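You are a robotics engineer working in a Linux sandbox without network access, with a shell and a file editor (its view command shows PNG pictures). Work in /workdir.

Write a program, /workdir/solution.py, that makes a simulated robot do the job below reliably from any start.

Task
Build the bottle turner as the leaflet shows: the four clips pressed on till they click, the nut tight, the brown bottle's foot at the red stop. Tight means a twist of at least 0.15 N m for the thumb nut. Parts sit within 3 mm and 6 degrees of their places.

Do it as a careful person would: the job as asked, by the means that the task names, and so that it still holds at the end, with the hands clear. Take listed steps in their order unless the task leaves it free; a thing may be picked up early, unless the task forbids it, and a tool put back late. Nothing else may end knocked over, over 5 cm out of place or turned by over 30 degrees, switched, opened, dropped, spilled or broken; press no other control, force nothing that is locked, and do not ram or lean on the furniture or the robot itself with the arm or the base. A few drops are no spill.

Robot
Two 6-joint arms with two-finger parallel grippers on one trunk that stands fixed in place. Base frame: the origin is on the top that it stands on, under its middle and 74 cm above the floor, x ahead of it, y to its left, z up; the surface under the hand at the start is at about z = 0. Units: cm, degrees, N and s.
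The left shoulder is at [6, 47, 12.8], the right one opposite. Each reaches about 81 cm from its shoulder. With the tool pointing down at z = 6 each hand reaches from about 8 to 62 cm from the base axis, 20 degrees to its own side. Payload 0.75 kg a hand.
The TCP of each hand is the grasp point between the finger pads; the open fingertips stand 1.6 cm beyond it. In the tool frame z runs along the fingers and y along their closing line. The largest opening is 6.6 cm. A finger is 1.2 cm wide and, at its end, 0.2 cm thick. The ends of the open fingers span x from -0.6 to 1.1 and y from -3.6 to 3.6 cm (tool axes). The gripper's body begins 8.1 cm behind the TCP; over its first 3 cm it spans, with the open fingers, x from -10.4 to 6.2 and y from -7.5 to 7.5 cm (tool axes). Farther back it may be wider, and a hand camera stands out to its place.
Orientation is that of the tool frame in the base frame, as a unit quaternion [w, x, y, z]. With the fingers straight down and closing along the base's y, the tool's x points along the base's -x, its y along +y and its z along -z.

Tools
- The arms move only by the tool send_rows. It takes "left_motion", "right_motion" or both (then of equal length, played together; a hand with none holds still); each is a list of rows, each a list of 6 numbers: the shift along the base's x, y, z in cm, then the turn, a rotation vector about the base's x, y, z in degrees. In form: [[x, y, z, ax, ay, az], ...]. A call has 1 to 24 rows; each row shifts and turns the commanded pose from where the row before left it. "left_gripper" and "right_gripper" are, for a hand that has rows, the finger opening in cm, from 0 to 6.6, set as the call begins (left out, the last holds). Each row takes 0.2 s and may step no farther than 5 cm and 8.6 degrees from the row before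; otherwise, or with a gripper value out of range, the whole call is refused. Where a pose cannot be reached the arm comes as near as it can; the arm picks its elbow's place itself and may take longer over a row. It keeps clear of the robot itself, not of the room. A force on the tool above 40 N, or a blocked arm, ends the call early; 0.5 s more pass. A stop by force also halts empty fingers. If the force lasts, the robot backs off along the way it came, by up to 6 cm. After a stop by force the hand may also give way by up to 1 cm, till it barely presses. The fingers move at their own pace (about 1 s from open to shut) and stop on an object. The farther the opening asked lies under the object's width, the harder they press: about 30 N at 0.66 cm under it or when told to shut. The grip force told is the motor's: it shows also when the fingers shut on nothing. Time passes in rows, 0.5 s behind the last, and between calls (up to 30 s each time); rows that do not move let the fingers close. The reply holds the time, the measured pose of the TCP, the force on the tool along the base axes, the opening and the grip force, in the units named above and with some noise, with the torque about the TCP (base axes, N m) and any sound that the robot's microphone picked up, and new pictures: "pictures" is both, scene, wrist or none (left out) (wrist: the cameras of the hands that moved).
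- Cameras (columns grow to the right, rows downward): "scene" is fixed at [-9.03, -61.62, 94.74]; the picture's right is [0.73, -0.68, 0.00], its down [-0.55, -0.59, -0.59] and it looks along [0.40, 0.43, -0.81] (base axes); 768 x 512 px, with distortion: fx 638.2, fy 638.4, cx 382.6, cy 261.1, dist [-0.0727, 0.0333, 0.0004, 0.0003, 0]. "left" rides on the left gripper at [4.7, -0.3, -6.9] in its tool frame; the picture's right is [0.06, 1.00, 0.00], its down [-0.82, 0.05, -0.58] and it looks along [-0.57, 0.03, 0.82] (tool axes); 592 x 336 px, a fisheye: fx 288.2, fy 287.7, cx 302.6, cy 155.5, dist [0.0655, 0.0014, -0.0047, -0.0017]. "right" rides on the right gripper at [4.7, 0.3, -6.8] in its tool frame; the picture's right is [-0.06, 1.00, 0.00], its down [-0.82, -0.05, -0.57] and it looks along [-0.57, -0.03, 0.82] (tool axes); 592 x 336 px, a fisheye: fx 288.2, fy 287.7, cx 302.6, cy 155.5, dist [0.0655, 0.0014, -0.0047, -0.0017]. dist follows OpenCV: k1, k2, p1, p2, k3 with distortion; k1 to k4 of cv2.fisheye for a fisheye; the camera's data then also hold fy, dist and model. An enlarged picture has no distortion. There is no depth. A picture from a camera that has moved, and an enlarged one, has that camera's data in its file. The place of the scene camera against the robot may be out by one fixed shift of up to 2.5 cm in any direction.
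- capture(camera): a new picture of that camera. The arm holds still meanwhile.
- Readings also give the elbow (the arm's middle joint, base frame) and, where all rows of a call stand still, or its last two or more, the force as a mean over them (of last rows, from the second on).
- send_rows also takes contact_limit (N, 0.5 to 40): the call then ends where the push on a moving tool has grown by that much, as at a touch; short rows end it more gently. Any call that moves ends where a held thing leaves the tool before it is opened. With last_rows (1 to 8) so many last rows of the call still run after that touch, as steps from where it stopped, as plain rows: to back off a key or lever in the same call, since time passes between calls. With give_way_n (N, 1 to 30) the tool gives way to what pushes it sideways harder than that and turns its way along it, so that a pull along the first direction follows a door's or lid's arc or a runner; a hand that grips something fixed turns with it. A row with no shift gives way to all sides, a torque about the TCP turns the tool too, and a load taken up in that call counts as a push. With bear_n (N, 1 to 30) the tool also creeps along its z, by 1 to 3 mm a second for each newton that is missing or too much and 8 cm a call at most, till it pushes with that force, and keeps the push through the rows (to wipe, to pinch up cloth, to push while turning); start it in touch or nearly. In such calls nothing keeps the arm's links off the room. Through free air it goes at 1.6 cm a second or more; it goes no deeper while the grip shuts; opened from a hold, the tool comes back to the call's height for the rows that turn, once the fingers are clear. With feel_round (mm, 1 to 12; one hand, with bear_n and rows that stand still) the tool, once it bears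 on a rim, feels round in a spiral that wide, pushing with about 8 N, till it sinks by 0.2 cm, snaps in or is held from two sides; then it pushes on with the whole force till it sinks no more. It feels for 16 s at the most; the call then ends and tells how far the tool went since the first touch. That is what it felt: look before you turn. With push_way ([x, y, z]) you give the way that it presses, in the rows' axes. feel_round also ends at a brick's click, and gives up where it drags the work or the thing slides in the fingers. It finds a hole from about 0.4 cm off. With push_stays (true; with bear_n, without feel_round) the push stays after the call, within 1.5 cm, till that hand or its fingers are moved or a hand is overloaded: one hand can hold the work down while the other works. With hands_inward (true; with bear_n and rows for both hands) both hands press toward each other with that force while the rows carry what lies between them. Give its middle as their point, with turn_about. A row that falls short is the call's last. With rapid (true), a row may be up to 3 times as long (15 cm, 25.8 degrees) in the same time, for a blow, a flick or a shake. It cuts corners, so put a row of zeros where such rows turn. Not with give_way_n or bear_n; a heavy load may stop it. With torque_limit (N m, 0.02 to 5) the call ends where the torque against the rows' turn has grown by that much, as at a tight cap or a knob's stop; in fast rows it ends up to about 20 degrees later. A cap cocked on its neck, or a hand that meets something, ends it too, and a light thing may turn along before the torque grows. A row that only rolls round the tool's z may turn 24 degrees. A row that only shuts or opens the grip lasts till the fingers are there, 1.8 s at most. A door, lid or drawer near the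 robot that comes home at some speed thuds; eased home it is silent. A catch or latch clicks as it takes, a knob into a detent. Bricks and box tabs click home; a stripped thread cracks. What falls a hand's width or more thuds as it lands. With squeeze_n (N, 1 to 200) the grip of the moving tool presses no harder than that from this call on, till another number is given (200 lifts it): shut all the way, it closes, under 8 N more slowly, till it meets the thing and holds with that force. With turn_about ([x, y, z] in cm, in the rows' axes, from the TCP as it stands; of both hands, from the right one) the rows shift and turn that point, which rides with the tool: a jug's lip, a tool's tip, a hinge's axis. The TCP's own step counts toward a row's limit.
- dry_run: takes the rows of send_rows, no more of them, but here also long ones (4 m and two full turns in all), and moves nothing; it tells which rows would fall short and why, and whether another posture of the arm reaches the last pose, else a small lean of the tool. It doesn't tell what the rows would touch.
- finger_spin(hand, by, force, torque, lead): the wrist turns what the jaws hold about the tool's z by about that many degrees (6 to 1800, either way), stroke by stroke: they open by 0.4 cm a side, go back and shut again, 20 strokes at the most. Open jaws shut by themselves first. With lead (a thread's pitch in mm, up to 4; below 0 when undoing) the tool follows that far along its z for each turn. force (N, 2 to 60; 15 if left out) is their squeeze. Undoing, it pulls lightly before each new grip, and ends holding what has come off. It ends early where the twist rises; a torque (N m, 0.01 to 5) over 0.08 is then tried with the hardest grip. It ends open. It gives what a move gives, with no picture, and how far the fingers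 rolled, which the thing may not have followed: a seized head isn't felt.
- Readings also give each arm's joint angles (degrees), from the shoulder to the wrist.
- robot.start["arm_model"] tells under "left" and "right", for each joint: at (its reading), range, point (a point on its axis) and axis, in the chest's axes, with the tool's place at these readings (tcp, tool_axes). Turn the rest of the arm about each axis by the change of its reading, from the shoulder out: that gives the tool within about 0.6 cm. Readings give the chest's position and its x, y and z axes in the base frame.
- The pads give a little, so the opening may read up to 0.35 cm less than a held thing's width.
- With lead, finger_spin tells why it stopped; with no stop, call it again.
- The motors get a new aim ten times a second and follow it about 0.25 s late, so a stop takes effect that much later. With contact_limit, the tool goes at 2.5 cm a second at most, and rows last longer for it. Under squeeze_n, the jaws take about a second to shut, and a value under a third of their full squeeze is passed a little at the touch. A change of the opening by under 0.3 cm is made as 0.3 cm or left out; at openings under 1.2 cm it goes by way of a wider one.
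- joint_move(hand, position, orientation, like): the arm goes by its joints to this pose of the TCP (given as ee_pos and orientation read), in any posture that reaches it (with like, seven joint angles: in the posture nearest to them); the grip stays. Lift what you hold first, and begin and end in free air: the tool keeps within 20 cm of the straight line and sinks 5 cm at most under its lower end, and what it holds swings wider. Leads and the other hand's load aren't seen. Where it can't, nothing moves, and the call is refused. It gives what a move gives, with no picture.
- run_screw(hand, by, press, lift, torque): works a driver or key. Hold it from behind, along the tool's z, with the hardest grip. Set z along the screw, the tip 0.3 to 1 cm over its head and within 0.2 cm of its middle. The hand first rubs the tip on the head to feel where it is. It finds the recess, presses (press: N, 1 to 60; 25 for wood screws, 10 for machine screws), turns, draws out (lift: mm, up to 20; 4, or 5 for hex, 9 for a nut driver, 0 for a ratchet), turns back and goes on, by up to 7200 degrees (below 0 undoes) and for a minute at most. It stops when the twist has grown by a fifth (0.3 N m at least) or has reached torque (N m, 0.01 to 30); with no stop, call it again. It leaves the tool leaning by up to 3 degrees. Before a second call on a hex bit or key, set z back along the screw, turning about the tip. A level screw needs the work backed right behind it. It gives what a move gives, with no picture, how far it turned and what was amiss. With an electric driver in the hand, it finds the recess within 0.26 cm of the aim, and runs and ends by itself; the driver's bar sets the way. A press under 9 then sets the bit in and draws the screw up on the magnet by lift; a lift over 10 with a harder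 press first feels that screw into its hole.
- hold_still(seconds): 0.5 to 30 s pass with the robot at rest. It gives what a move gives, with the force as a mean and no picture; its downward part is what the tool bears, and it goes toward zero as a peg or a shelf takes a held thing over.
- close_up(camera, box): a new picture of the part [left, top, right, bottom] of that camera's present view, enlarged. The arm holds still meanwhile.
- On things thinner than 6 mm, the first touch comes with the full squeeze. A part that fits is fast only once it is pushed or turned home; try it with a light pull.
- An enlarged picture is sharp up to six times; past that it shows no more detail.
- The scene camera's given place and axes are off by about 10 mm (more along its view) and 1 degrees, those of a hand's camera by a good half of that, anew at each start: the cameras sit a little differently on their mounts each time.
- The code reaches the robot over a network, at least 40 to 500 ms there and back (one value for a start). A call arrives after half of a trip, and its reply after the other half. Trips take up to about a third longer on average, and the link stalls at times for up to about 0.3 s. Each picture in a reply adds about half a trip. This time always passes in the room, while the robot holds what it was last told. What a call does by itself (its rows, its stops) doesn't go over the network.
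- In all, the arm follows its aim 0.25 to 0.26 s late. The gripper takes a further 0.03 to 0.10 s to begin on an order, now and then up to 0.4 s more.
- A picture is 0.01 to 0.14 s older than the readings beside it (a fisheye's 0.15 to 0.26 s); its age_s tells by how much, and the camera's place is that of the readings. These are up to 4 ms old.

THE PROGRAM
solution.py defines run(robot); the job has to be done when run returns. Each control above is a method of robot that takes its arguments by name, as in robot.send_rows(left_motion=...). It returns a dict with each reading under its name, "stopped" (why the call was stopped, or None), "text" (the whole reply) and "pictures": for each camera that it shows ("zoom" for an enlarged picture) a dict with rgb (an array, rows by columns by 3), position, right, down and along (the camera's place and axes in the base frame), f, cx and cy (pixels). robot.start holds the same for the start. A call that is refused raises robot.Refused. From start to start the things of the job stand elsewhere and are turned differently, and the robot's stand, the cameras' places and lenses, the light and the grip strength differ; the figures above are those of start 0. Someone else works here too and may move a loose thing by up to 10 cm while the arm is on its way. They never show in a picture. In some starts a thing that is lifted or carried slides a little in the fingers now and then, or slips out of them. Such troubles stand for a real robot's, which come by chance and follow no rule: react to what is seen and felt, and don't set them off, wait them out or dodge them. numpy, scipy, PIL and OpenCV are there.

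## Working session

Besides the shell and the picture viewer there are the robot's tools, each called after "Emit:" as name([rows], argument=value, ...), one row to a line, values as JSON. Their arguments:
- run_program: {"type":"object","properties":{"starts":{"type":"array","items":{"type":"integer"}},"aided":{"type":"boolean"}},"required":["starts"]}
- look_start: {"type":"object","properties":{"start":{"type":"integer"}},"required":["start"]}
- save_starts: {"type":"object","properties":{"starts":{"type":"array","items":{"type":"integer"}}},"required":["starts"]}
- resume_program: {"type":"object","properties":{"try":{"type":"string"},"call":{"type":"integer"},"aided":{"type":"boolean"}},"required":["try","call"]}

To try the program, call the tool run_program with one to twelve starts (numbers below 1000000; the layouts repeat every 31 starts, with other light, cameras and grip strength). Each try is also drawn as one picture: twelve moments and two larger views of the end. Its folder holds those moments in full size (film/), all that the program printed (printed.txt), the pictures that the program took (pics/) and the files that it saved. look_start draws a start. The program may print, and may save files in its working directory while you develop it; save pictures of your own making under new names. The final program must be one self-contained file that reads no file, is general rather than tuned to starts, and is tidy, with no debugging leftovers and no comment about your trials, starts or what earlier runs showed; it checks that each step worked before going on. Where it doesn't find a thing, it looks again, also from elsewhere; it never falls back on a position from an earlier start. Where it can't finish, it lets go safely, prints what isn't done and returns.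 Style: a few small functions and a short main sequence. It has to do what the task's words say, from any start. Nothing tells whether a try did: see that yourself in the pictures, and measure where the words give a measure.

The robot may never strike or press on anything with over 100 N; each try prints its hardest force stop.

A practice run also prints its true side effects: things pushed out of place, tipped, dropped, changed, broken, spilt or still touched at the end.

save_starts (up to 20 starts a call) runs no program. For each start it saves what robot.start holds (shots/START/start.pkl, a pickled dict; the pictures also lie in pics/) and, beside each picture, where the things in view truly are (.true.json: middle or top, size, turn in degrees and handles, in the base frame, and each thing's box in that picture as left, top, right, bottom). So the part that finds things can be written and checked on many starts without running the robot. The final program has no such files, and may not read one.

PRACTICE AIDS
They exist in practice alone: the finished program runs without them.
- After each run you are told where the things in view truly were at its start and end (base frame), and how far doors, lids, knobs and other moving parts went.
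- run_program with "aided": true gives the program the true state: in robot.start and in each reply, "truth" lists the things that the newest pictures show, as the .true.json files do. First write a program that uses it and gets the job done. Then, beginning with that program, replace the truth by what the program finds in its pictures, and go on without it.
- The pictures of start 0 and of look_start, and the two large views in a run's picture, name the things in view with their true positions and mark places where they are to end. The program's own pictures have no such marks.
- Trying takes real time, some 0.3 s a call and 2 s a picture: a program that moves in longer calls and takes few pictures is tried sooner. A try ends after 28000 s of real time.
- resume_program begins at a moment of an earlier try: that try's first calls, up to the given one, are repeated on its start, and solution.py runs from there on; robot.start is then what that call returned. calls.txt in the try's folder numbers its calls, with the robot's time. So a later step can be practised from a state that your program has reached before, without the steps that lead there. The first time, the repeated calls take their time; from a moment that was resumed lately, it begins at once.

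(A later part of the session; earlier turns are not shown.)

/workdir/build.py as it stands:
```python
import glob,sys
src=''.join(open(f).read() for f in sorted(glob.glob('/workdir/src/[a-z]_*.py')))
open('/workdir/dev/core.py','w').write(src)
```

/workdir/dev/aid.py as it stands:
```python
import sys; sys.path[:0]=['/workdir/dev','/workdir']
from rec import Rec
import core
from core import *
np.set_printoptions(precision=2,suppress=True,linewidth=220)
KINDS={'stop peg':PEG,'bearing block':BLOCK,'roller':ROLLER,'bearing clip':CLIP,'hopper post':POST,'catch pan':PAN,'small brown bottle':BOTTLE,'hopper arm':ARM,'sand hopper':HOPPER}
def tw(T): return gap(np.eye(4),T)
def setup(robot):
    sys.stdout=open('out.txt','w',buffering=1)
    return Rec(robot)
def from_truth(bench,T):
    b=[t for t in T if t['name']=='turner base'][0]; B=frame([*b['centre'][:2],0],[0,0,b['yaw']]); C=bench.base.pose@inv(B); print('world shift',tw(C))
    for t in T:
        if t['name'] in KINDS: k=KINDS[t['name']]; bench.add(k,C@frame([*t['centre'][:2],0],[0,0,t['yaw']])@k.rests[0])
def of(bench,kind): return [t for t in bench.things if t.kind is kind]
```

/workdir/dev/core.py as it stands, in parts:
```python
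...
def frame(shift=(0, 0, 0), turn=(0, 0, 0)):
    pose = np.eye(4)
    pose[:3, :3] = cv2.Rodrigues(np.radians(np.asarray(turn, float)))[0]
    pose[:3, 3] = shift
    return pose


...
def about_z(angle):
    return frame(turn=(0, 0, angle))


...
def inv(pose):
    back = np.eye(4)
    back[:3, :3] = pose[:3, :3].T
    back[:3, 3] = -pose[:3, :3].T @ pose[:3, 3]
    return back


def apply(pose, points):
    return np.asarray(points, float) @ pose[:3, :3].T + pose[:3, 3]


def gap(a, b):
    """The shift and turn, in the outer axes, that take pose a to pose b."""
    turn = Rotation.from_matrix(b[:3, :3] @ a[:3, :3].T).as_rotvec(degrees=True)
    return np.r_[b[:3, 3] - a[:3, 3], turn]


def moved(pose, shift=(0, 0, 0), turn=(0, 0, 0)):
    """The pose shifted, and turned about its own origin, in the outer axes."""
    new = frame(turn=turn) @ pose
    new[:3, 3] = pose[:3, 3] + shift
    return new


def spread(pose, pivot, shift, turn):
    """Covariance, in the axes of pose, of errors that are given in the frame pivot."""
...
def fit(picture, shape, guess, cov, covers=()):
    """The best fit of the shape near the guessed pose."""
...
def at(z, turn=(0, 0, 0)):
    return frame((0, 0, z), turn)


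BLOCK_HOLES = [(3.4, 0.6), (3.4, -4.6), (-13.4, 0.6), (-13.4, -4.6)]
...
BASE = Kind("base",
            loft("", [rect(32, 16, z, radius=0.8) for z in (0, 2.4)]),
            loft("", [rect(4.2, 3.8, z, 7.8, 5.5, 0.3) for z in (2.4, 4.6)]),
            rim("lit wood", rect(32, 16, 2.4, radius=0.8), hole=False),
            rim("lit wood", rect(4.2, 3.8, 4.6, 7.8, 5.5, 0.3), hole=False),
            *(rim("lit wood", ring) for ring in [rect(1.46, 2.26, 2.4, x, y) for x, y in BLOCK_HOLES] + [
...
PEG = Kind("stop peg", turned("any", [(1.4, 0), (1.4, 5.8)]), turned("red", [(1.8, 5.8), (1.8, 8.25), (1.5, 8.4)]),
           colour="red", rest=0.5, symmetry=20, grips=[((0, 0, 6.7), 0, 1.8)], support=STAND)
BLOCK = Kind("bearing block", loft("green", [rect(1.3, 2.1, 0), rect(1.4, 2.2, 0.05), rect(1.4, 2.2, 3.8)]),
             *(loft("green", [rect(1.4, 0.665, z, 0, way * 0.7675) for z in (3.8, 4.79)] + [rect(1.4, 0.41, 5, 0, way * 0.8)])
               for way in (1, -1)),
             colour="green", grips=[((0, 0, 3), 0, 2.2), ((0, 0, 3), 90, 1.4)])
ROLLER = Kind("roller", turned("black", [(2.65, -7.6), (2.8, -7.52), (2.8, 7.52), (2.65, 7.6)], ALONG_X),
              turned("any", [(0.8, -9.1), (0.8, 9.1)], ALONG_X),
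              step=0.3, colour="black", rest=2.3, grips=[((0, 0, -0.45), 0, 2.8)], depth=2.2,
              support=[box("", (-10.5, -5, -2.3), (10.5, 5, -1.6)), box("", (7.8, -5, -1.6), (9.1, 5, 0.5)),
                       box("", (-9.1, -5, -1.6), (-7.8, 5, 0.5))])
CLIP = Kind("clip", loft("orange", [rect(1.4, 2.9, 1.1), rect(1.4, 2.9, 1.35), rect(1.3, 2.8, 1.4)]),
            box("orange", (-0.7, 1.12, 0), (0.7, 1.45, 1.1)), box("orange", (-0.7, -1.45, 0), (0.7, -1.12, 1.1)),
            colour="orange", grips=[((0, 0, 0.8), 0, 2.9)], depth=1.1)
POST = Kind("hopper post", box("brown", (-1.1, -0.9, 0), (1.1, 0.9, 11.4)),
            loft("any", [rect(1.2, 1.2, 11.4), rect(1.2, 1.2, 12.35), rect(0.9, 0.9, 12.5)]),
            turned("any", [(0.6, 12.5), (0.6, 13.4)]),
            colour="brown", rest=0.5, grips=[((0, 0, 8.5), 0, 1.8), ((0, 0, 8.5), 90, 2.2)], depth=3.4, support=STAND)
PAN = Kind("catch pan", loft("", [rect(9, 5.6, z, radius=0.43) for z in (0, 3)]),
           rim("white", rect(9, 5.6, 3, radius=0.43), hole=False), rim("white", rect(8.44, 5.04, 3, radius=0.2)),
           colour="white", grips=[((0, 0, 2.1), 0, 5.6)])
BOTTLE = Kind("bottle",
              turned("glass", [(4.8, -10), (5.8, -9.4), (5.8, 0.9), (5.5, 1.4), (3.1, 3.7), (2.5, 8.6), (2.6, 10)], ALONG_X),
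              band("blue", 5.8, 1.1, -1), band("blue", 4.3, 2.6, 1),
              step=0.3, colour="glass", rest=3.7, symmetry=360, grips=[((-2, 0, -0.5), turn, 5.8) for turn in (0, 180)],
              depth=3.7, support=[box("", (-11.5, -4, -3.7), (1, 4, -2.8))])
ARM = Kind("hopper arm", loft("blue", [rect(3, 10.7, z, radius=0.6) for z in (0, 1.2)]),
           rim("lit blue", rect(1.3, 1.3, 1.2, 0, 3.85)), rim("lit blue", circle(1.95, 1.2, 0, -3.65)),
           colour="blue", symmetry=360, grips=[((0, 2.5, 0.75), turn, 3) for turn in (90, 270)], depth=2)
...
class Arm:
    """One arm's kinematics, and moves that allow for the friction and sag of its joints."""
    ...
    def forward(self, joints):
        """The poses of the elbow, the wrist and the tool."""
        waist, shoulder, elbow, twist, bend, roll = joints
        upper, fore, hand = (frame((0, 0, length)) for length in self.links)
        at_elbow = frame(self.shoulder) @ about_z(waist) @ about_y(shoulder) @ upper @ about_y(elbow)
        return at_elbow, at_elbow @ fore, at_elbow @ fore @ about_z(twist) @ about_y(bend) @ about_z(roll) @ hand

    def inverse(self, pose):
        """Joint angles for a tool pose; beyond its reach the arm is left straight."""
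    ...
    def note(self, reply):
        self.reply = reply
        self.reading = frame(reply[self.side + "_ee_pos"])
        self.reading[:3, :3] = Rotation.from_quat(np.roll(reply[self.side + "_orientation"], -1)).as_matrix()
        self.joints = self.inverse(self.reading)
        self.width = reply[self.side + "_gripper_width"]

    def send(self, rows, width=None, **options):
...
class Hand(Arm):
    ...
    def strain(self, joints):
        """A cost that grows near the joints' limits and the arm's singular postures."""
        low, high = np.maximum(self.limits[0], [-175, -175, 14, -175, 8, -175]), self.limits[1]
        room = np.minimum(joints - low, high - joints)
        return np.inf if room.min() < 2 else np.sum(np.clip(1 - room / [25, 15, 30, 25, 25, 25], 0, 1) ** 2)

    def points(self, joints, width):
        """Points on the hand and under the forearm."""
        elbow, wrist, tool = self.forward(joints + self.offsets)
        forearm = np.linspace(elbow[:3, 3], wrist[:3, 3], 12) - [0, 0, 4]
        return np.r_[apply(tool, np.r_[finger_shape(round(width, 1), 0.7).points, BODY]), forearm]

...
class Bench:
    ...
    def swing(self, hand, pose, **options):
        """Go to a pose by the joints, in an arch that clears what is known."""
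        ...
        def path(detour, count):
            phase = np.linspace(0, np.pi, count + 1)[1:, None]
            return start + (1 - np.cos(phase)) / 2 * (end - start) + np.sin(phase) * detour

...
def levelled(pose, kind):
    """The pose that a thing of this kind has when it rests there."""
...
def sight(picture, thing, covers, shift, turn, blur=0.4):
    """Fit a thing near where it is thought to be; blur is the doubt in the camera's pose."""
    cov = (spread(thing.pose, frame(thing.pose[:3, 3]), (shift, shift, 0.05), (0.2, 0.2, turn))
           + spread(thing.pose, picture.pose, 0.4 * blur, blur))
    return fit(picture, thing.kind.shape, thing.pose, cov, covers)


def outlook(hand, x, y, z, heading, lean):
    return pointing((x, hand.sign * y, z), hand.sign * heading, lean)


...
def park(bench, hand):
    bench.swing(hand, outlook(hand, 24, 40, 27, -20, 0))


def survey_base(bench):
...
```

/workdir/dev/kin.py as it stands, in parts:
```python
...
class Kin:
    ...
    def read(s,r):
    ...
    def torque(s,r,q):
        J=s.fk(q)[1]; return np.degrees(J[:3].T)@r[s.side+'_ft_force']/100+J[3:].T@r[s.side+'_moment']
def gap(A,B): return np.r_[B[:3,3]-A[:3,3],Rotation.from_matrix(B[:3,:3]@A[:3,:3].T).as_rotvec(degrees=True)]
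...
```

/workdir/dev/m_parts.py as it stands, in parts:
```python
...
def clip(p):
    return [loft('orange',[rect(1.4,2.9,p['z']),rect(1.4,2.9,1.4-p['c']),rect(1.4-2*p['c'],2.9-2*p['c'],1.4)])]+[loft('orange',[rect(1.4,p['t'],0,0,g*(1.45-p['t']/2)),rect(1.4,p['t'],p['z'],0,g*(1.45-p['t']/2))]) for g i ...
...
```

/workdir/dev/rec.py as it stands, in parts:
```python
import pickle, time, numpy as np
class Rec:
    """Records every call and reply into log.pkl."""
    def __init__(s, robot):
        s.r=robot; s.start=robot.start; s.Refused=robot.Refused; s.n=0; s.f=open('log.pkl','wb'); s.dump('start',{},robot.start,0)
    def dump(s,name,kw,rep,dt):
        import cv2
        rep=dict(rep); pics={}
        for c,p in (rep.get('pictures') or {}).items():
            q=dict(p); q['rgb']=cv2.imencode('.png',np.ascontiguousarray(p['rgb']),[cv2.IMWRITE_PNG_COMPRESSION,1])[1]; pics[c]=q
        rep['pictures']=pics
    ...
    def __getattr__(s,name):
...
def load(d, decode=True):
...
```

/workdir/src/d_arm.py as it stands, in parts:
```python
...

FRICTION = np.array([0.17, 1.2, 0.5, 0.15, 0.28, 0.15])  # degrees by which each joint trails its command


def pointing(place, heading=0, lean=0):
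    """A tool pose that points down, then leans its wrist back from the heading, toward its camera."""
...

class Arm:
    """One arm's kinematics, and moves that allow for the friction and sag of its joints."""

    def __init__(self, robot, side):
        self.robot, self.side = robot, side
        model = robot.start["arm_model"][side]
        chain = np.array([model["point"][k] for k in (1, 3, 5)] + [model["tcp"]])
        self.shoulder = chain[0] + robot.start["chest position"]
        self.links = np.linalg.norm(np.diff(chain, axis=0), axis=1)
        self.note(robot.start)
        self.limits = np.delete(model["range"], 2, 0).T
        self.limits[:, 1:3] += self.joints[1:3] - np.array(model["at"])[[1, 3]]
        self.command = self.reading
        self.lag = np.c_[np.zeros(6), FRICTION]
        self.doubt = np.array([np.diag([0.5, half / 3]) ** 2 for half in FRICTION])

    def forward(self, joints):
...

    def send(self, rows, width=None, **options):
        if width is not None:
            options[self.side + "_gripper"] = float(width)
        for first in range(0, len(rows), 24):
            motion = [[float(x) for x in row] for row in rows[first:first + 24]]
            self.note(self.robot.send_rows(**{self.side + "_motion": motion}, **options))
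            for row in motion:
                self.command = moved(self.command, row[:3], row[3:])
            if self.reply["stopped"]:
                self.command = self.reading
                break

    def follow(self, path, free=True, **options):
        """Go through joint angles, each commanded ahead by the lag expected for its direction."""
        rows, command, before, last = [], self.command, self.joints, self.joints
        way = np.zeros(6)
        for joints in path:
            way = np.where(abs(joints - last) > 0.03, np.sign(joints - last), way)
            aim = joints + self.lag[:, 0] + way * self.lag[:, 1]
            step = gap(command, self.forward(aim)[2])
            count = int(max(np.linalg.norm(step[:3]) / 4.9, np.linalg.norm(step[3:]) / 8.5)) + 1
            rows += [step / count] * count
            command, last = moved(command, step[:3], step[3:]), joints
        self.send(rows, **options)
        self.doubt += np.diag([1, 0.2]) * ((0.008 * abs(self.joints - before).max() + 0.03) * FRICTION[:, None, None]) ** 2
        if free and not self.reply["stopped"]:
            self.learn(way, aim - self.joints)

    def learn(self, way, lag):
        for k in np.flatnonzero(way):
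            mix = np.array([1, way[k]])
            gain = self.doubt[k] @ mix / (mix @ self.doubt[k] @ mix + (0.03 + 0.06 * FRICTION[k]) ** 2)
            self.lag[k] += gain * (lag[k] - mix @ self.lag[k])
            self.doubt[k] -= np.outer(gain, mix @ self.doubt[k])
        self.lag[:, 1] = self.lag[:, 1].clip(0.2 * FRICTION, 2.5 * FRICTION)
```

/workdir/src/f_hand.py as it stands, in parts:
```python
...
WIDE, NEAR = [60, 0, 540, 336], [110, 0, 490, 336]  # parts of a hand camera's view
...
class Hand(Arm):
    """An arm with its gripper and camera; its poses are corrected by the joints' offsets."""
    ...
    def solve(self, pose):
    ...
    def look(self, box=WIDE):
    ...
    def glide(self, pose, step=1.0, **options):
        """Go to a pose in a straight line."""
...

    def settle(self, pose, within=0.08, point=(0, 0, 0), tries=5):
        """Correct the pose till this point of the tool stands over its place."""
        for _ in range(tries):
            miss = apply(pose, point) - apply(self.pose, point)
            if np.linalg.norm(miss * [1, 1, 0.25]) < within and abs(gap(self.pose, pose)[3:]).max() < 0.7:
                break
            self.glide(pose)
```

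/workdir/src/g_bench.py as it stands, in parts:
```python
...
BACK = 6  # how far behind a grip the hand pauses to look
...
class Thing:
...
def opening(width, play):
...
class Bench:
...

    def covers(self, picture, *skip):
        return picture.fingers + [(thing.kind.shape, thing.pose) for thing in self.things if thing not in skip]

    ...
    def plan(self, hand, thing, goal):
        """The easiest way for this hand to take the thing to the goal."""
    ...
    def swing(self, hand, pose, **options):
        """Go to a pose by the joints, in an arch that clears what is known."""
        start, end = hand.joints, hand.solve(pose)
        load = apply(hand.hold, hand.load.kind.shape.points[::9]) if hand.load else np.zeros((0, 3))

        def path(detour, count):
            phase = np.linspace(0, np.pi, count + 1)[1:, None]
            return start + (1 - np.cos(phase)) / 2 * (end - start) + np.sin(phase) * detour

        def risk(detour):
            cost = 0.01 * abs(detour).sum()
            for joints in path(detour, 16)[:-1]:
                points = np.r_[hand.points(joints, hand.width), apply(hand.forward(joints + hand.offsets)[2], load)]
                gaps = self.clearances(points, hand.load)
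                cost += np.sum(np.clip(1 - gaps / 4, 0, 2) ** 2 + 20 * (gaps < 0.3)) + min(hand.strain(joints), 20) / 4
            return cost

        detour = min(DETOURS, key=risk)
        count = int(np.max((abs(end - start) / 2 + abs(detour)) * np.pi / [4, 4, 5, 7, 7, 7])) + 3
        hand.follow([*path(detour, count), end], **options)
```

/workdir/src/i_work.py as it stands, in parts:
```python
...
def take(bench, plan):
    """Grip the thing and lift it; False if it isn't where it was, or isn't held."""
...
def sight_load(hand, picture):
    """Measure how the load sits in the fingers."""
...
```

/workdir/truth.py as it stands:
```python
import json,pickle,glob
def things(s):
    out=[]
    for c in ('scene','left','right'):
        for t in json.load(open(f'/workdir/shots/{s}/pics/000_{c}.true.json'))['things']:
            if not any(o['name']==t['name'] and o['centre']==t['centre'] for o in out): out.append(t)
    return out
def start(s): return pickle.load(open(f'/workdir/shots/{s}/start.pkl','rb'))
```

```bash
cd /workdir
cat > solution.py <<'E'
import sys; sys.path.insert(0,'/workdir/dev')
from aid import *
import pickle
def run(robot):
    robot=setup(robot); rng=np.random.default_rng(int(robot.start['left_ee_pos'][0]*100))
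    bench=Bench(robot); D=[]
    for h in bench.hands: bench.swing(h,outlook(h,24,40,27,-20,0))
    for h in bench.hands:
        T=outlook(h,24,40,29,-20,0); h.note(robot.joint_move(hand=h.side,position=list(T[:3,3]),orientation=list(np.roll(Rotation.from_matrix(T[:3,:3]).as_quat(),1)))); h.command=T
        def go(qs,tag):
            rows=[];c=h.command
            for q in qs:
                st=gap(c,h.forward(q)[2]); n=int(max(np.linalg.norm(st[:3])/4.9,np.linalg.norm(st[3:])/8.5))+1; rows+=[st/n]*n; c=moved(c,st[:3],st[3:])
            q0=h.joints; h.send(rows); D.append((h.side,tag,q0,h.inverse(h.command),h.joints,h.reply['clock']))
        n=0
        while n<7:
            T=outlook(h,rng.uniform(15,40),rng.uniform(-12,45),rng.uniform(22,26),rng.uniform(-90,30),rng.uniform(-15,35)); q=h.inverse(T)
            if h.strain(q)>.5 or h.inverse(moved(T,(0,0,3)))[2]<18 or h.points(q,6.6)[:,0].max()>54: continue
            n+=1; a=h.inverse(h.command); k=int(abs(q-a).max()/5)+2
            go([a+(q-a)*(1-np.cos(np.pi*j/k))/2 for j in range(1,k+1)],'swing'); go([q],'still')
            way=rng.choice([-1,1],6)
            for amp,tag in ((1,'a'),(1,'b'),(.1,'small'),(0,'still'),(-2,'back'),(-1,'b')):
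                q1=q+amp*way*np.array([1,2.5,1.5,1.5,1.5,1.5])*.8; go([(q+q1)/2,q1] if amp else [q],tag); q=q1
        bench.swing(h,outlook(h,24,40,27,-20,0))
    pickle.dump(D,open('D.pkl','wb'))
E
```

```text
(no output)
```

Emit:
run_program(starts=[3,9])

```text
start 3: the program ran to its end; ended at 173 s after 121 calls; force stops 0; side effects: none; picture: runs/015_start3/film.png
truly, at the start (base frame, cm): turner base middle [31.5, 2.6, 2.3], turned -102.0 degrees; bearing block middle [30.1, 50.1, 2.5], turned -117.0 degrees; bearing block middle [29.2, 42.6, 2.5], turned -73.0 degrees; bearing block middle [30.5, 24.2, 2.5], turned -90.0 degrees; bearing block middle [29.0, 28.6, 2.5], turned -86.0 degrees; roller middle [41.5, 41.3, 2.3], turned -113.0 degrees; roller middle [47.4, 38.8, 2.3], turned -113.0 degrees; small brown bottle middle [44.1, -35.2, 3.7], turned -82.0 degrees; stop peg middle [34.6, -24.4, 4.7], turned 83.0 degrees; hopper post middle [33.7, -31.0, 7.2], turned -97.0 degrees; hopper arm middle [21.3, -36.8, 0.6], turned -167.0 degrees; sand hopper middle [32.7, -38.7, 3.7], turned 83.0 degrees; catch pan middle [23.7, -22.0, 1.5], turned -84.0 degrees; bearing clip middle [14.7, 33.6, 0.7], turned -108.0 degrees; bearing clip middle [29.3, 32.9, 0.7], turned -118.0 degrees; bearing clip middle [24.2, 37.7, 0.7], turned -93.0 degrees
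truly, at the end (base frame, cm): turner base middle [31.5, 2.6, 2.3], turned -102.0 degrees; bearing block middle [30.1, 50.1, 2.5], turned -117.0 degrees; bearing block middle [29.2, 42.6, 2.5], turned -73.0 degrees; bearing block middle [30.5, 24.2, 2.5], turned -90.0 degrees; bearing block middle [29.0, 28.6, 2.5], turned -86.0 degrees; roller middle [41.5, 41.3, 2.3], turned -113.0 degrees; roller middle [47.4, 38.8, 2.3], turned -113.0 degrees; small brown bottle middle [44.1, -35.2, 3.7], turned -82.0 degrees; stop peg middle [34.6, -24.4, 4.7], turned 83.0 degrees; hopper post middle [33.7, -31.0, 7.2], turned -97.0 degrees; hopper arm middle [21.3, -36.8, 0.6], turned -167.0 degrees; sand hopper middle [32.7, -38.7, 3.7], turned 83.0 degrees; catch pan middle [23.7, -22.0, 1.5], turned -84.0 degrees; bearing clip middle [14.7, 33.6, 0.7], turned -108.0 degrees; bearing clip middle [29.3, 32.9, 0.7], turned -118.0 degrees; bearing clip middle [24.2, 37.7, 0.7], turned -93.0 degrees

start 9: the program ran to its end; ended at 185 s after 119 calls; force stops 0; side effects: none; picture: runs/015_start9/film.png
truly, at the start (base frame, cm): turner base middle [30.8, 7.3, 2.3], turned -78.0 degrees; bearing block middle [29.6, 46.5, 2.5], turned -75.0 degrees; bearing block middle [35.4, 33.1, 2.5], turned -119.0 degrees; bearing block middle [27.8, 30.5, 2.5], turned -86.0 degrees; bearing block middle [33.8, 27.5, 2.5], turned -95.0 degrees; roller middle [45.5, 37.4, 2.3], turned -66.0 degrees; roller middle [51.3, 40.0, 2.3], turned -66.0 degrees; small brown bottle middle [50.9, -33.6, 3.7], turned -75.0 degrees; stop peg middle [36.8, -19.0, 4.7], turned 88.0 degrees; hopper post middle [36.6, -25.7, 7.2], turned -92.0 degrees; hopper arm middle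 [28.2, -38.3, 0.6], turned -154.0 degrees; sand hopper middle [36.3, -33.5, 3.7], turned 88.0 degrees; catch pan middle [18.9, -24.2, 1.5], turned -92.0 degrees; bearing clip middle [17.6, 32.1, 0.7], turned -91.0 degrees; bearing clip middle [14.4, 37.6, 0.7], turned -72.0 degrees; bearing clip middle [28.4, 37.7, 0.7], turned -110.0 degrees
truly, at the end (base frame, cm): turner base middle [30.8, 7.3, 2.3], turned -78.0 degrees; bearing block middle [29.6, 46.5, 2.5], turned -75.0 degrees; bearing block middle [35.4, 33.1, 2.5], turned -119.0 degrees; bearing block middle [27.8, 30.5, 2.5], turned -86.0 degrees; bearing block middle [33.8, 27.5, 2.5], turned -95.0 degrees; roller middle [45.5, 37.4, 2.3], turned -66.0 degrees; roller middle [51.3, 40.0, 2.3], turned -66.0 degrees; small brown bottle middle [50.9, -33.6, 3.7], turned -75.0 degrees; stop peg middle [36.8, -19.0, 4.7], turned 88.0 degrees; hopper post middle [36.6, -25.7, 7.2], turned -92.0 degrees; hopper arm middle [28.2, -38.3, 0.6], turned -154.0 degrees; sand hopper middle [36.3, -33.5, 3.7], turned 88.0 degrees; catch pan middle [18.9, -24.2, 1.5], turned -92.0 degrees; bearing clip middle [17.6, 32.1, 0.7], turned -91.0 degrees; bearing clip middle [14.4, 37.6, 0.7], turned -72.0 degrees; bearing clip middle [28.4, 37.7, 0.7], turned -110.0 degrees
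```

```bash
cd /workdir/dev && cat > f1.py <<'E'
from tools import *
from truth import start
import pickle
class F: start=start(3)
A=Arm(F,'left')
def tq(q):
    el,wr,T=A.forward(q); r=lambda P:(about_z(-q[0])[:3,:3]@(P-A.shoulder))[0]
    return r(el[:3,3]),r(wr[:3,3]),r(apply(T,[0,0,-12]))
for s in (3,9):
    D=pickle.load(open(f'../runs/015_start{s}/D.pkl','rb'))
    for side in ('left','right'):
        d=[x for x in D if x[0]==side]
        if s==3 and side=='left':
            for x in d[:32]: print('%-6s'%x[1],'moved',np.array2string(x[4]-x[2],formatter={'all':lambda v:'%6.2f'%v}),'lag',np.array2string(x[3]-x[4],formatter={'all':lambda v:'%5.2f'%v}),np.array(tq(x[4])).round())
        print(s,side)
        for j in range(6):
            X=[];Y=[]
            for x in d:
                m=x[4][j]-x[2][j]
                if abs(m)>.4 and x[1] in('a','b','back','swing'):
                    e,w,t=tq(x[4]); g=[0,(w+e*.5)/50,(w-e)/30,0,(t-w)/8,0][j]
                    X.append([np.sign(m),1,g,np.sign(m)*abs(g)]); Y.append(x[3][j]-x[4][j])
            X=np.array(X);Y=np.array(Y); out=[]
            for cols in ([0,1],[0,2],[0,1,2],[0,1,2,3]):
                c=np.linalg.lstsq(X[:,cols],Y,rcond=None)[0]; out.append('%s sd %.2f'%(c,np.std(Y-X[:,cols]@c)))
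            print('  j',j,len(Y),' | '.join(out if j in(1,2,4) else out[:1]))
E
python3 f1.py
```

```text
swing  moved [-49.33  21.72  -2.68  26.86 -32.06 -65.11] lag [-0.23  0.11 -0.81  0.48 -0.35 -0.23] [ 1. 31. 33.]
still  moved [ -0.04  -0.04   0.05   0.11  -0.15  -0.09] lag [-0.19  0.15 -0.86  0.37 -0.21 -0.14] [ 1. 31. 33.]
a      moved [ -0.90  -0.29  -1.26  -0.72   0.96  -1.13] lag [-0.09 -1.56 -0.80 -0.11  0.03 -0.21] [ 1. 31. 33.]
b      moved [ -0.82  -2.02  -1.00  -1.32   1.03  -1.34] lag [-0.08 -1.55 -1.00  0.02  0.20 -0.06] [ 0. 30. 32.]
small  moved [ -0.17   0.02  -0.41  -0.17   0.27  -0.12] lag [ 0.02 -1.77 -0.72  0.07  0.05 -0.06] [ 0. 30. 32.]
still  moved [  0.04  -0.13  -0.04  -0.05   0.05  -0.02] lag [-0.02 -1.64 -0.68  0.11  0.00 -0.04] [ 0. 30. 32.]
back   moved [  1.44   2.35   1.56   2.02  -1.85   2.30] lag [ 0.13  0.01  0.16  0.50 -0.54  0.07] [ 1. 31. 33.]
b      moved [  0.81   1.90   1.39   1.18  -1.61   0.93] lag [ 0.13  0.11 -0.03  0.51 -0.13  0.34] [ 2. 32. 34.]
swing  moved [ 26.32  -4.19  -0.52 -21.07  -4.38  49.51] lag [ 0.41 -1.62 -0.83 -0.24 -0.34  0.33] [ 0. 30. 33.]
still  moved [  0.13   0.06  -0.29  -0.19   0.15   0.31] lag [ 0.27 -1.68 -0.55 -0.05 -0.49  0.02] [ 0. 30. 33.]
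a      moved [  0.94  -1.99  -1.00   0.84   0.66  -0.82] lag [ 0.14 -1.69 -0.74  0.31  0.05 -0.36] [-1. 29. 32.]
b      moved [  0.65  -2.22  -1.27   1.38   1.57  -1.57] lag [ 0.28 -1.46 -0.67  0.13 -0.32  0.01] [-2. 28. 31.]
small  moved [  0.03  -0.17  -0.28   0.33   0.22  -0.32] lag [ 0.33 -1.50 -0.51 -0.08 -0.42  0.21] [-2. 28. 31.]
still  moved [  0.10  -0.04  -0.02  -0.15  -0.03   0.15] lag [ 0.23 -1.45 -0.49  0.06 -0.38  0.06] [-2. 28. 31.]
back   moved [ -1.31   2.33   1.68  -2.01  -2.13   2.24] lag [-0.05  0.21  0.24 -0.32 -0.65  0.22] [-1. 29. 32.]
b      moved [ -0.83   2.12   1.31  -1.66  -1.26   1.24] lag [-0.02  0.10  0.12  0.14 -0.59  0.18] [ 0. 30. 33.]
swing  moved [ -8.94   1.64  -7.07  -1.28  26.92 -63.54] lag [-0.14 -0.16 -0.65 -0.16  0.05 -0.14] [ 1. 31. 31.]
still  moved [  0.01  -0.04   0.02  -0.05  -0.09   0.00] lag [-0.15 -0.12 -0.67 -0.12  0.14 -0.14] [ 1. 31. 31.]
a      moved [  0.38  -0.78   0.49   0.89   1.36   0.59] lag [ 0.27 -1.34  0.05  0.19 -0.02  0.47] [ 1. 31. 31.]
b      moved [  0.79  -1.94   1.16   1.04   0.97   1.15] lag [ 0.28 -1.40  0.09  0.34  0.21  0.52] [-0. 30. 29.]
small  moved [  0.18  -0.18   0.15   0.37   0.47   0.21] lag [ 0.17 -1.42  0.05  0.10 -0.15  0.43] [-0. 30. 29.]
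still  moved [  0.01  -0.04   0.04   0.00  -0.00   0.01] lag [ 0.17 -1.38  0.01  0.10 -0.15  0.42] [-0. 30. 29.]
back   moved [ -1.29   2.58  -1.68  -2.37  -2.20  -1.75] lag [-0.15  0.04 -0.71  0.07 -0.34 -0.23] [ 1. 31. 31.]
b      moved [ -0.92   2.04  -1.16  -0.96  -1.26  -1.24] lag [-0.02  0.00 -0.74 -0.17 -0.28 -0.19] [ 2. 32. 32.]
swing  moved [ 56.10 -26.68  25.37 -34.36  -1.11 162.41] lag [ 0.36 -0.71  0.10 -0.57 -0.19  0.64] [-12.  18.  18.]
still  moved [  0.00  -0.02   0.03  -0.00  -0.01   0.01] lag [ 0.36 -0.69  0.06 -0.57 -0.18  0.63] [-12.  18.  18.]
a      moved [ -0.57  -1.72   1.00  -1.12   0.88  -0.75] lag [ 0.13 -0.97  0.26 -0.65  0.14  0.18] [-13.  17.  17.]
b      moved [ -0.41  -2.26   1.36  -1.39   1.25  -0.98] lag [-0.27 -0.71  0.10 -0.46  0.09 -0.04] [-14.  16.  16.]
small  moved [ -0.32  -0.27   0.23   0.02   0.03  -0.25] lag [-0.03 -0.64 -0.01 -0.60  0.18  0.09] [-14.  16.  16.]
still  moved [ -0.04  -0.02   0.03   0.00  -0.03  -0.02] lag [ 0.01 -0.62 -0.04 -0.60  0.20  0.11] [-14.  16.  16.]
back   moved [  1.37   3.13  -1.69   1.99  -1.88   2.14] lag [ 0.24  0.25 -0.75 -0.19 -0.31  0.37] [-12.  17.  18.]
b      moved [  1.25   2.13  -1.31   0.87  -0.87   1.76] lag [-0.21  0.13 -0.64  0.14 -0.64 -0.19] [-11.  19.  19.]
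3 left
  j 0 33 [0.17 0.01] sd 0.13
  j 1 33 [ 0.69 -0.69] sd 0.26 | [ 0.75 -1.2 ] sd 0.16 | [ 0.75 -0.01 -1.18] sd 0.16 | [ 0.47 -0.02 -1.22  0.5 ] sd 0.13
  j 2 35 [ 0.45 -0.3 ] sd 0.14 | [ 0.45 -0.3 ] sd 0.14 | [  0.45 -16.97  16.7 ] sd 0.13 | [ -7.57 -14.38  14.1    8.02] sd 0.13
  j 3 35 [0.21 0.02] sd 0.19
  j 4 34 [ 0.24 -0.12] sd 0.20 | [ 0.22 -0.83] sd 0.16 | [ 0.22 -0.05 -0.7 ] sd 0.16 | [ 0.22 -0.05 -0.7   0.02] sd 0.16
  j 5 34 [0.2  0.03] sd 0.21
3 right
  j 0 34 [ 0.18 -0.03] sd 0.14
  j 1 30 [ 0.97 -0.9 ] sd 0.57 | [ 1.06 -1.32] sd 0.20 | [ 1.07  0.22 -1.57] sd 0.19 | [ 0.71  0.16 -1.53  0.5 ] sd 0.09
  j 2 33 [ 0.47 -0.3 ] sd 0.17 | [ 0.47 -0.31] sd 0.17 | [ 0.47 -0.32  0.01] sd 0.17 | [ 2.24 -0.77  0.47 -1.78] sd 0.17
  j 3 35 [ 0.26 -0.03] sd 0.16
  j 4 34 [ 0.28 -0.17] sd 0.23 | [ 0.26 -0.84] sd 0.22 | [ 0.27 -0.11 -0.5 ] sd 0.22 | [ 0.13 -0.1  -0.47  0.8 ] sd 0.20
  j 5 35 [ 0.24 -0.02] sd 0.22
9 left
  j 0 31 [0.17 0.05] sd 0.21
  j 1 31 [ 0.74 -0.68] sd 0.30 | [ 0.83 -1.29] sd 0.25 | [ 0.81 -0.26 -0.86] sd 0.23 | [ 0.54 -0.23 -1.01  0.57] sd 0.19
  j 2 33 [ 0.45 -0.48] sd 0.23 | [ 0.45 -0.48] sd 0.23 | [ 0.45 -7.49  7.03] sd 0.23 | [-18.65  -0.87   0.4   19.16] sd 0.22
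  j 3 35 [0.19 0.05] sd 0.20
  j 4 35 [0.2  0.08] sd 0.20 | [0.2  0.07] sd 0.21 | [ 0.19  0.15 -0.29] sd 0.19 | [ 0.26  0.15 -0.28 -0.24] sd 0.19
  j 5 33 [0.09 0.08] sd 0.30
9 right
  j 0 34 [ 0.23 -0.02] sd 0.17
  j 1 34 [ 1.05 -0.97] sd 0.61 | [ 1.1  -1.28] sd 0.38 | [ 1.1   0.15 -1.44] sd 0.38 | [ 0.49  0.08 -1.39  0.78] sd 0.28
  j 2 32 [ 0.41 -0.48] sd 0.44 | [ 0.41 -0.48] sd 0.44 | [ 0.41  0.3  -0.78] sd 0.44 | [ 30.23   8.78  -9.29 -29.98] sd 0.37
  j 3 35 [ 0.16 -0.03] sd 0.17
  j 4 35 [0.15 0.05] sd 0.30 | [ 0.15 -0.28] sd 0.29 | [ 0.14  0.09 -0.58] sd 0.29 | [ 0.11  0.1  -0.6   0.19] sd 0.29
  j 5 35 [ 0.22 -0.03] sd 0.16
```

```bash
cd /workdir
python3 - <<'E'
p='/workdir/src/d_arm.py'; s=open(p).read()
s=s.replace('''FRICTION = np.array([0.17, 1.2, 0.5, 0.15, 0.28, 0.15])  # degrees by which each joint trails its command


''','')
s=s.replace('''class Arm:''','''def drag(joints):
    """By how many degrees each joint sags under its command, and by how many friction holds it back."""
    _, upper, elbow, twist, bend, _ = np.radians(joints)
    fore = upper + elbow
    weight = 0.92 * np.sin(upper) + 0.6 * np.sin(fore)
    sag = [0, 1.3 * weight, 0.37 * np.sin(fore), -0.5 * np.sin(twist) * np.sin(bend) * np.sin(fore),
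           0.6 * (np.cos(twist) * np.cos(bend) * np.sin(fore) + np.sin(bend) * np.cos(fore)), 0]
    return np.array(sag), np.array([0.18, 0.5 + 0.55 * abs(weight), 0.45, 0.2, 0.2, 0.2])


class Arm:''')
s=s.replace('''        self.command = self.reading
        self.lag = np.c_[np.zeros(6), FRICTION]
        self.doubt = np.array([np.diag([0.5, half / 3]) ** 2 for half in FRICTION])
''','''        self.command, self.command_known = moved(self.reading, (0, 0, 1)), False
        self.lag = np.zeros((6, 2))  # what drag() misses: a part that is steady and one that goes with the direction
        self.doubt = np.tile(np.diag([0.15, 0.1]) ** 2, (6, 1, 1))
''')
a=s.index('    def send(')
s=s[:a]+'''    def send(self, rows, width=None, **options):
        if width is not None:
            options[self.side + "_gripper"] = float(width)
        for first in range(0, len(rows), 24):
            motion = [[float(x) for x in row] for row in rows[first:first + 24]]
            self.note(self.robot.send_rows(**{self.side + "_motion": motion}, **options))
            for row in motion:
                self.command = moved(self.command, row[:3], row[3:])
            if self.reply["stopped"]:
                self.command, self.command_known = self.reading, "now the measured" in self.reply["stopped"]
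                return
        if "bear_n" in options:
            self.command, self.command_known = moved(self.reading, (0, 0, -options["bear_n"] / 12)), False

    def pin_command(self):
        """In free air, make the commanded pose a known one again."""
        if not self.command_known:
            pose = self.forward(self.joints - drag(self.joints)[0])[2]
            orientation = np.roll(Rotation.from_matrix(pose[:3, :3]).as_quat(), 1)
            self.note(self.robot.joint_move(hand=self.side, position=pose[:3, 3].tolist(), orientation=orientation.tolist()))
            self.command, self.command_known = pose, True

    def follow(self, path, free=True, **options):
        """Go through joint angles, each commanded ahead by the lag expected for its direction."""
        rows, command, last, way = [], self.command, self.joints, np.zeros(6)
        travel = abs(path[-1] - self.joints).max()
        self.lag[:, 0] *= 0.6 if travel > 20 else 1
        for joints in path:
            way = np.where(abs(joints - last) > 0.04, np.sign(joints - last), way)
            sag, friction = drag(joints)
            aim = joints - sag + self.lag[:, 0] + way * (friction + self.lag[:, 1])
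            step = gap(command, self.forward(aim)[2])
            count = int(max(np.linalg.norm(step[:3]) / 4.9, np.linalg.norm(step[3:]) / 8.5)) + 1
            rows += [step / count] * count
            command, last = moved(command, step[:3], step[3:]), joints
        self.send(rows, **options)
        self.doubt += np.diag([0.08 + 0.003 * min(travel, 30), 0.01]) ** 2
        if free and self.command_known and not self.reply["stopped"]:
            self.learn(way, (last - self.joints).clip(-1, 1))

    def learn(self, way, short):
        for k in np.flatnonzero(way):
            mix = np.array([1, way[k]])
            gain = self.doubt[k] @ mix / (mix @ self.doubt[k] @ mix + 0.1 ** 2)
            self.lag[k] += gain * short[k]
            self.doubt[k] -= np.outer(gain, mix @ self.doubt[k])
'''
open(p,'w').write(s)
p='/workdir/src/g_bench.py'; s=open(p).read()
s=s.replace('''        start, end = hand.joints, hand.solve(pose)
''','''        hand.pin_command()
        start, end = hand.joints, hand.solve(pose)
''')
open(p,'w').write(s)
p='/workdir/src/f_hand.py'; s=open(p).read()
a=s.index('    def settle(')
s=s[:a]+'''    def settle(self, pose, within, point, tries=4):
        """Go to a pose, and correct it till this point of the tool stands over its place."""
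        for k in range(tries):
            miss = apply(pose, point) - apply(self.pose, point)
            if np.linalg.norm(miss * [1, 1, 0.6]) < within and abs(gap(self.pose, pose)[3:]).max() < 1:
                break
            self.glide(pose)
        print("  settle", k, apply(pose, point) - apply(self.pose, point))
'''
open(p,'w').write(s)
E
cat >> src/i_work.py <<'E'


DOWN = [0, 0, -1]


def height(hand, goal):
    """How far the load is above its goal."""
    return (hand.pose @ hand.hold)[2, 3] - goal[2, 3]


def lower(hand, goal, up):
    """Push the load straight down toward that height over its goal."""
    heights = np.linspace(height(hand, goal), up, int(abs(height(hand, goal) - up) / 0.35) + 2)[1:]
    hand.follow([hand.solve(moved(goal, (0, 0, each)) @ inv(hand.hold)) for each in heights], free=False)
    print("  lower %.2f" % up, gap(goal, hand.pose @ hand.hold), hand.reply[hand.side + "_ft_force"], hand.reply["stopped"], sound(hand))


def sound(hand):
    return [line for line in hand.reply["text"].split("\n") if "sound" in line or "hear" in line or "click" in line]


def feel(hand, goal, radius=4, force=10):
    hand.send(np.zeros((3, 6)), bear_n=force, feel_round=radius, push_way=DOWN)
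    print("  feel", gap(goal, hand.pose @ hand.hold), hand.reply["stopped"], sound(hand))


def locate(bench, hand, picture, host):
    """Where the host of a seat appears in this picture."""
    covers = [(hand.load.kind.shape, hand.load.pose)] if hand.load else []
    found = sight(picture, bench.base, covers + bench.covers(picture, bench.base, hand.load), 0.3, 1.5)
    print("base %.2f %.2f %d" % (found.share, found.score, found.seen), gap(bench.base.pose, found.pose))
    bench.shift_base(levelled(found.pose, BASE))
    if host is bench.base:
        return found.pose
    guess = found.pose @ host.seat
    cov = spread(guess, guess, (0.04, 0.04, 0.04), (1, 1, 1)) + spread(guess, picture.pose, 0.03, 0.1)
    found = fit(picture, host.kind.shape, guess, cov, covers + bench.covers(picture, host, hand.load))
    print("host %.2f %.2f %d" % (found.share, found.score, found.seen), gap(guess, found.pose))
    return found.pose


def put(bench, plan, host):
    hand, thing, depth = plan.hand, plan.thing, plan.thing.kind.depth
    seat = inv(host.pose) @ plan.goal
    bench.swing(hand, moved(plan.goal, (0, 0, depth + 2)) @ inv(hand.hold))
    for up in (depth + 1, depth + 0.4):
        picture = hand.look(NEAR)
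        sight_load(hand, picture)
        goal = locate(bench, hand, picture, host) @ seat
        hand.settle(moved(goal, (0, 0, up)) @ inv(hand.hold), 0.2 if up > depth + 0.5 else 0.1, hand.hold[:3, 3])
    for _ in range(5):
        before = height(hand, goal)
        lower(hand, goal, max(before - 1.1, -0.5))
        if height(hand, goal) > before - 0.65 and height(hand, goal) > 0.45:
            feel(hand, goal)
        if height(hand, goal) < 0.25:
            break
    return goal


def release(bench, plan, host, goal):
    hand, thing = plan.hand, plan.thing
    seat = inv(host.pose) @ plan.goal
    hand.follow([hand.joints] * 3, free=False, width=opening(plan.width, 0.8))
    hand.load, thing.pose, thing.seat = None, goal, inv(bench.base.pose) @ host.pose @ seat
    hand.glide(hand.pose @ at(-BACK), free=False)
    picture = hand.look(NEAR)
    thing.pose = locate(bench, hand, picture, host) @ seat
    found = fit(picture, thing.kind.shape, thing.pose, spread(thing.pose, thing.pose, (0.2, 0.2, 0.4), 2), bench.covers(picture, thing))
    print("final %.2f %.2f %d" % (found.share, found.score, found.seen), gap(np.eye(4), inv(thing.pose) @ found.pose))
    thing.pose = bench.base.pose @ thing.seat
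E
python3 - <<'E'
p='/workdir/src/g_bench.py'; s=open(p).read()
s=s.replace('''    def covers(self''','''    def shift_base(self, pose):
        self.base.pose = pose
        for thing in self.things:
            if thing.seat is not None:
                thing.pose = pose @ thing.seat

    def covers(self''')
open(p,'w').write(s)
p='/workdir/dev/aid.py'; s=open(p).read()
s+='''
import pickle,os,glob
ALL={k.name:k for k in vars(core).values() if isinstance(k,Kind)}; ALL.update({k.name+'/s':k.support for k in list(ALL.values()) if k.support})
NAME={id(k):n for n,k in ALL.items()}
def save(bench,robot,tag,extra=None):
    H=[{k:v for k,v in vars(h).items() if k not in('robot','reply','load')} for h in bench.hands]
    for d,h in zip(H,bench.hands): d['load']=bench.things.index(h.load) if h.load else None
    T=[(NAME[id(t.kind)],{k:v for k,v in vars(t).items() if k!='kind'}) for t in bench.things]
    pickle.dump((H,T,bench.things.index(bench.base),extra),open('state_%d.pkl'%robot.n,'wb')); print('== SAVED',robot.n,tag,bench.hands[0].reply['clock'],bench.hands[1].reply['clock'])
def restore(robot,path):
    H,T,b,extra=pickle.load(open(path,'rb')); bench=Bench.__new__(Bench); bench.hands=[]; bench.things=[]
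    for n,d in T: t=Thing(ALL[n],None); vars(t).update(d); bench.things.append(t)
    for d in H: h=Hand.__new__(Hand); vars(h).update(d); h.robot=robot; h.load=None if d['load'] is None else bench.things[d['load']]; h.reply={'clock':0,'stopped':None}; bench.hands.append(h)
    bench.base=bench.things[b]; return bench,extra
def truth_rel(h,name):
    T=h.robot.capture(camera='scene')['truth']; b=[t for t in T if t['name']=='turner base']
    for t in T:
        if t['name']==name and b:
            B=frame([*b[0]['centre'][:2],0],[0,0,b[0]['yaw']]); c=apply(inv(B),t['centre'])
            if abs(c[0])<17 and abs(c[1])<9: print('   TRUE',name,c,t['yaw']-b[0]['yaw'],t['tilt'],t['foot_top_z'])
'''
open(p,'w').write(s)
E
python3 build.py
cat > solution.py <<'E'
import sys; sys.path.insert(0,'/workdir/dev')
from aid import *
def run(robot):
    robot=setup(robot)
    bench=Bench(robot); survey_base(bench); from_truth(bench,robot.start['truth'])
    L,R=bench.hands; last=None
    def do(kind,h,host,seat):
        nonlocal last
        if last not in (None,h): park(bench,last)
        last=h; save(bench,robot,kind.name)
        P=min((bench.plan(h,th,host.pose@seat) for th in of(bench,kind) if th.seat is None),key=lambda p:p.cost)
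        print('plan %.2f'%P.cost,'lean',np.degrees(np.arcsin(-P.grasp[2,0])),P.width); take(bench,P); goal=put(bench,P,host)
        if kind is CLIP:
            for f in (12,25):
                h.send(np.zeros((6,6)),bear_n=f,push_way=DOWN); print('  bear',gap(goal,h.pose@h.hold),h.reply['stopped'],h.reply['left_mean force'],sound(h))
        release(bench,P,host,goal); return P.thing
    B=bench.base
    do(PEG,R,B,frame((-11,-2,1.2)))
    blocks=[do(BLOCK,L,B,frame((x,y,1.2))) for x,y in BLOCK_HOLES]
    for y in (.6,-4.6): do(ROLLER,L,B,frame((-5,y,5.4)))
    for b in blocks[:3]: do(CLIP,L,b,at(3.9))
    do(PAN,R,B,frame((10,-2,1.2)))
    post=do(POST,R,B,frame((7.8,5.5,1.2)))
    do(BOTTLE,R,B,frame((0.05,-2,8.85)))
    arm=do(ARM,R,B,frame((7.8,1.65,12.6)))
    save(bench,robot,'end'); park(bench,R)
E
```

```text
(no output)
```

Emit:
run_program(starts=[1,13], aided=true)

```text
start 1: the program ran to its end; ended at 651 s after 367 calls; force stops 0; side effects: none; picture: runs/016_start1/film.png
truly, at the start (base frame, cm): turner base middle [30.8, 3.0, 2.3], turned -81.0 degrees; bearing block middle [31.9, 51.1, 2.5], turned -127.0 degrees; bearing block middle [34.5, 27.4, 2.5], turned -111.0 degrees; bearing block middle [18.5, 25.3, 2.5], turned -113.0 degrees; bearing block middle [28.9, 28.1, 2.5], turned -69.0 degrees; roller middle [45.6, 37.3, 2.3], turned -77.0 degrees; roller middle [51.9, 38.8, 2.3], turned -77.0 degrees; small brown bottle middle [47.2, -36.2, 3.7], turned -65.0 degrees; stop peg middle [35.0, -23.8, 4.7], turned 91.0 degrees; hopper post middle [35.2, -30.5, 7.2], turned -89.0 degrees; hopper arm middle [24.4, -35.1, 0.6], turned 168.0 degrees; sand hopper middle [35.3, -38.3, 3.7], turned 91.0 degrees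; catch pan middle [16.3, -22.5, 1.5], turned -85.0 degrees; bearing clip middle [19.4, 41.1, 0.7], turned -123.0 degrees; bearing clip middle [28.5, 42.3, 0.7], turned -88.0 degrees; bearing clip middle [12.1, 25.1, 0.7], turned -128.0 degrees
truly, at the end (base frame, cm): turner base middle [30.8, 3.0, 2.3], turned -81.0 degrees; bearing block middle [32.0, -0.2, 3.8], turned -81.0 degrees; bearing block middle [26.8, -1.2, 3.7], turned -81.0 degrees; bearing block middle [29.3, 16.3, 3.7], turned -81.0 degrees; bearing block middle [24.1, 15.5, 3.7], turned 99.0 degrees; roller middle [46.4, 35.7, 3.1], turned -75.0 degrees; roller middle [30.8, 8.0, 5.4], turned 100.0 degrees; small brown bottle middle [27.7, 3.0, 7.3], turned -68.0 degrees; stop peg middle [27.1, 13.5, 5.4], turned -126.0 degrees; hopper post middle [37.3, -3.8, 7.9], turned -81.0 degrees; hopper arm middle [33.5, -4.5, 13.0], turned -81.0 degrees; sand hopper middle [35.3, -38.3, 3.7], turned 91.0 degrees; catch pan middle [30.4, -7.1, 2.7], turned -81.0 degrees; bearing clip middle [19.4, 41.1, 0.7], turned -123.0 degrees; bearing clip middle [32.2, -0.2, 6.1], turned -81.0 degrees; bearing clip middle [26.8, -1.4, 6.2], turned 97.0 degrees

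start 13: the program crashed; ended at 424 s after 202 calls; force stops 0; side effects: none; picture: runs/016_start13/film.png
truly, at the start (base frame, cm): turner base middle [32.4, 6.8, 2.3], turned -109.0 degrees; bearing block middle [38.1, 34.1, 2.5], turned -79.0 degrees; bearing block middle [19.3, 42.2, 2.5], turned -120.0 degrees; bearing block middle [35.8, 26.8, 2.5], turned -91.0 degrees; bearing block middle [36.0, 30.2, 2.5], turned -80.0 degrees; roller middle [44.9, 37.2, 2.3], turned -90.0 degrees; roller middle [51.3, 37.3, 2.3], turned -90.0 degrees; small brown bottle middle [56.2, -32.0, 3.7], turned -112.0 degrees; stop peg middle [36.5, -22.4, 4.7], turned 84.0 degrees; hopper post middle [35.8, -29.1, 7.2], turned -96.0 degrees; hopper arm middle [13.2, -25.0, 0.6], turned 168.0 degrees; sand hopper middle [34.9, -36.8, 3.7], turned 84.0 degrees; catch pan middle [25.9, -22.1, 1.5], turned -70.0 degrees; bearing clip middle [27.5, 50.7, 0.7], turned -128.0 degrees; bearing clip middle [24.6, 43.2, 0.7], turned -63.0 degrees; bearing clip middle [30.1, 35.4, 0.7], turned -68.0 degrees
truly, at the end (base frame, cm): turner base middle [32.4, 6.8, 2.3], turned -109.0 degrees; bearing block middle [36.4, 36.4, 0.7], turned -55.0 degrees; bearing block middle [32.4, 21.0, 3.7], turned 71.0 degrees; bearing block middle [27.0, 5.1, 3.7], turned 72.0 degrees; bearing block middle [37.4, 19.3, 3.7], turned -109.0 degrees; roller middle [45.1, 37.2, 2.3], turned -90.0 degrees; roller middle [51.5, 37.2, 2.3], turned -90.0 degrees; small brown bottle middle [56.2, -32.0, 3.7], turned -112.0 degrees; hopper post middle [35.8, -29.1, 7.2], turned -96.0 degrees; hopper arm middle [13.2, -25.0, 0.6], turned 168.0 degrees; sand hopper middle [34.9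, -36.9, 3.7], turned 84.0 degrees; catch pan middle [25.9, -22.1, 1.5], turned -70.0 degrees; bearing clip middle [27.5, 50.7, 0.7], turned -128.0 degrees; bearing clip middle [24.6, 43.2, 0.7], turned -63.0 degrees; bearing clip middle [30.1, 35.4, 0.7], turned -68.0 degrees; bearing clip middle [15.1, 27.7, 0.7], turned -96.0 degrees
Traceback (most recent call last):
  File "solution.py", line 21, in run
    for b in blocks[:3]: do(CLIP,L,b,at(3.9))
                         ~~^^^^^^^^^^^^^^^^^^
  File "solution.py", line 12, in do
    print('plan %.2f'%P.cost,'lean',np.degrees(np.arcsin(-P.grasp[2,0])),P.width); take(bench,P); goal=put(bench,P,host)
                                                          ~~~~~~~^^^^^
TypeError: 'NoneType' object is not subscriptable
```

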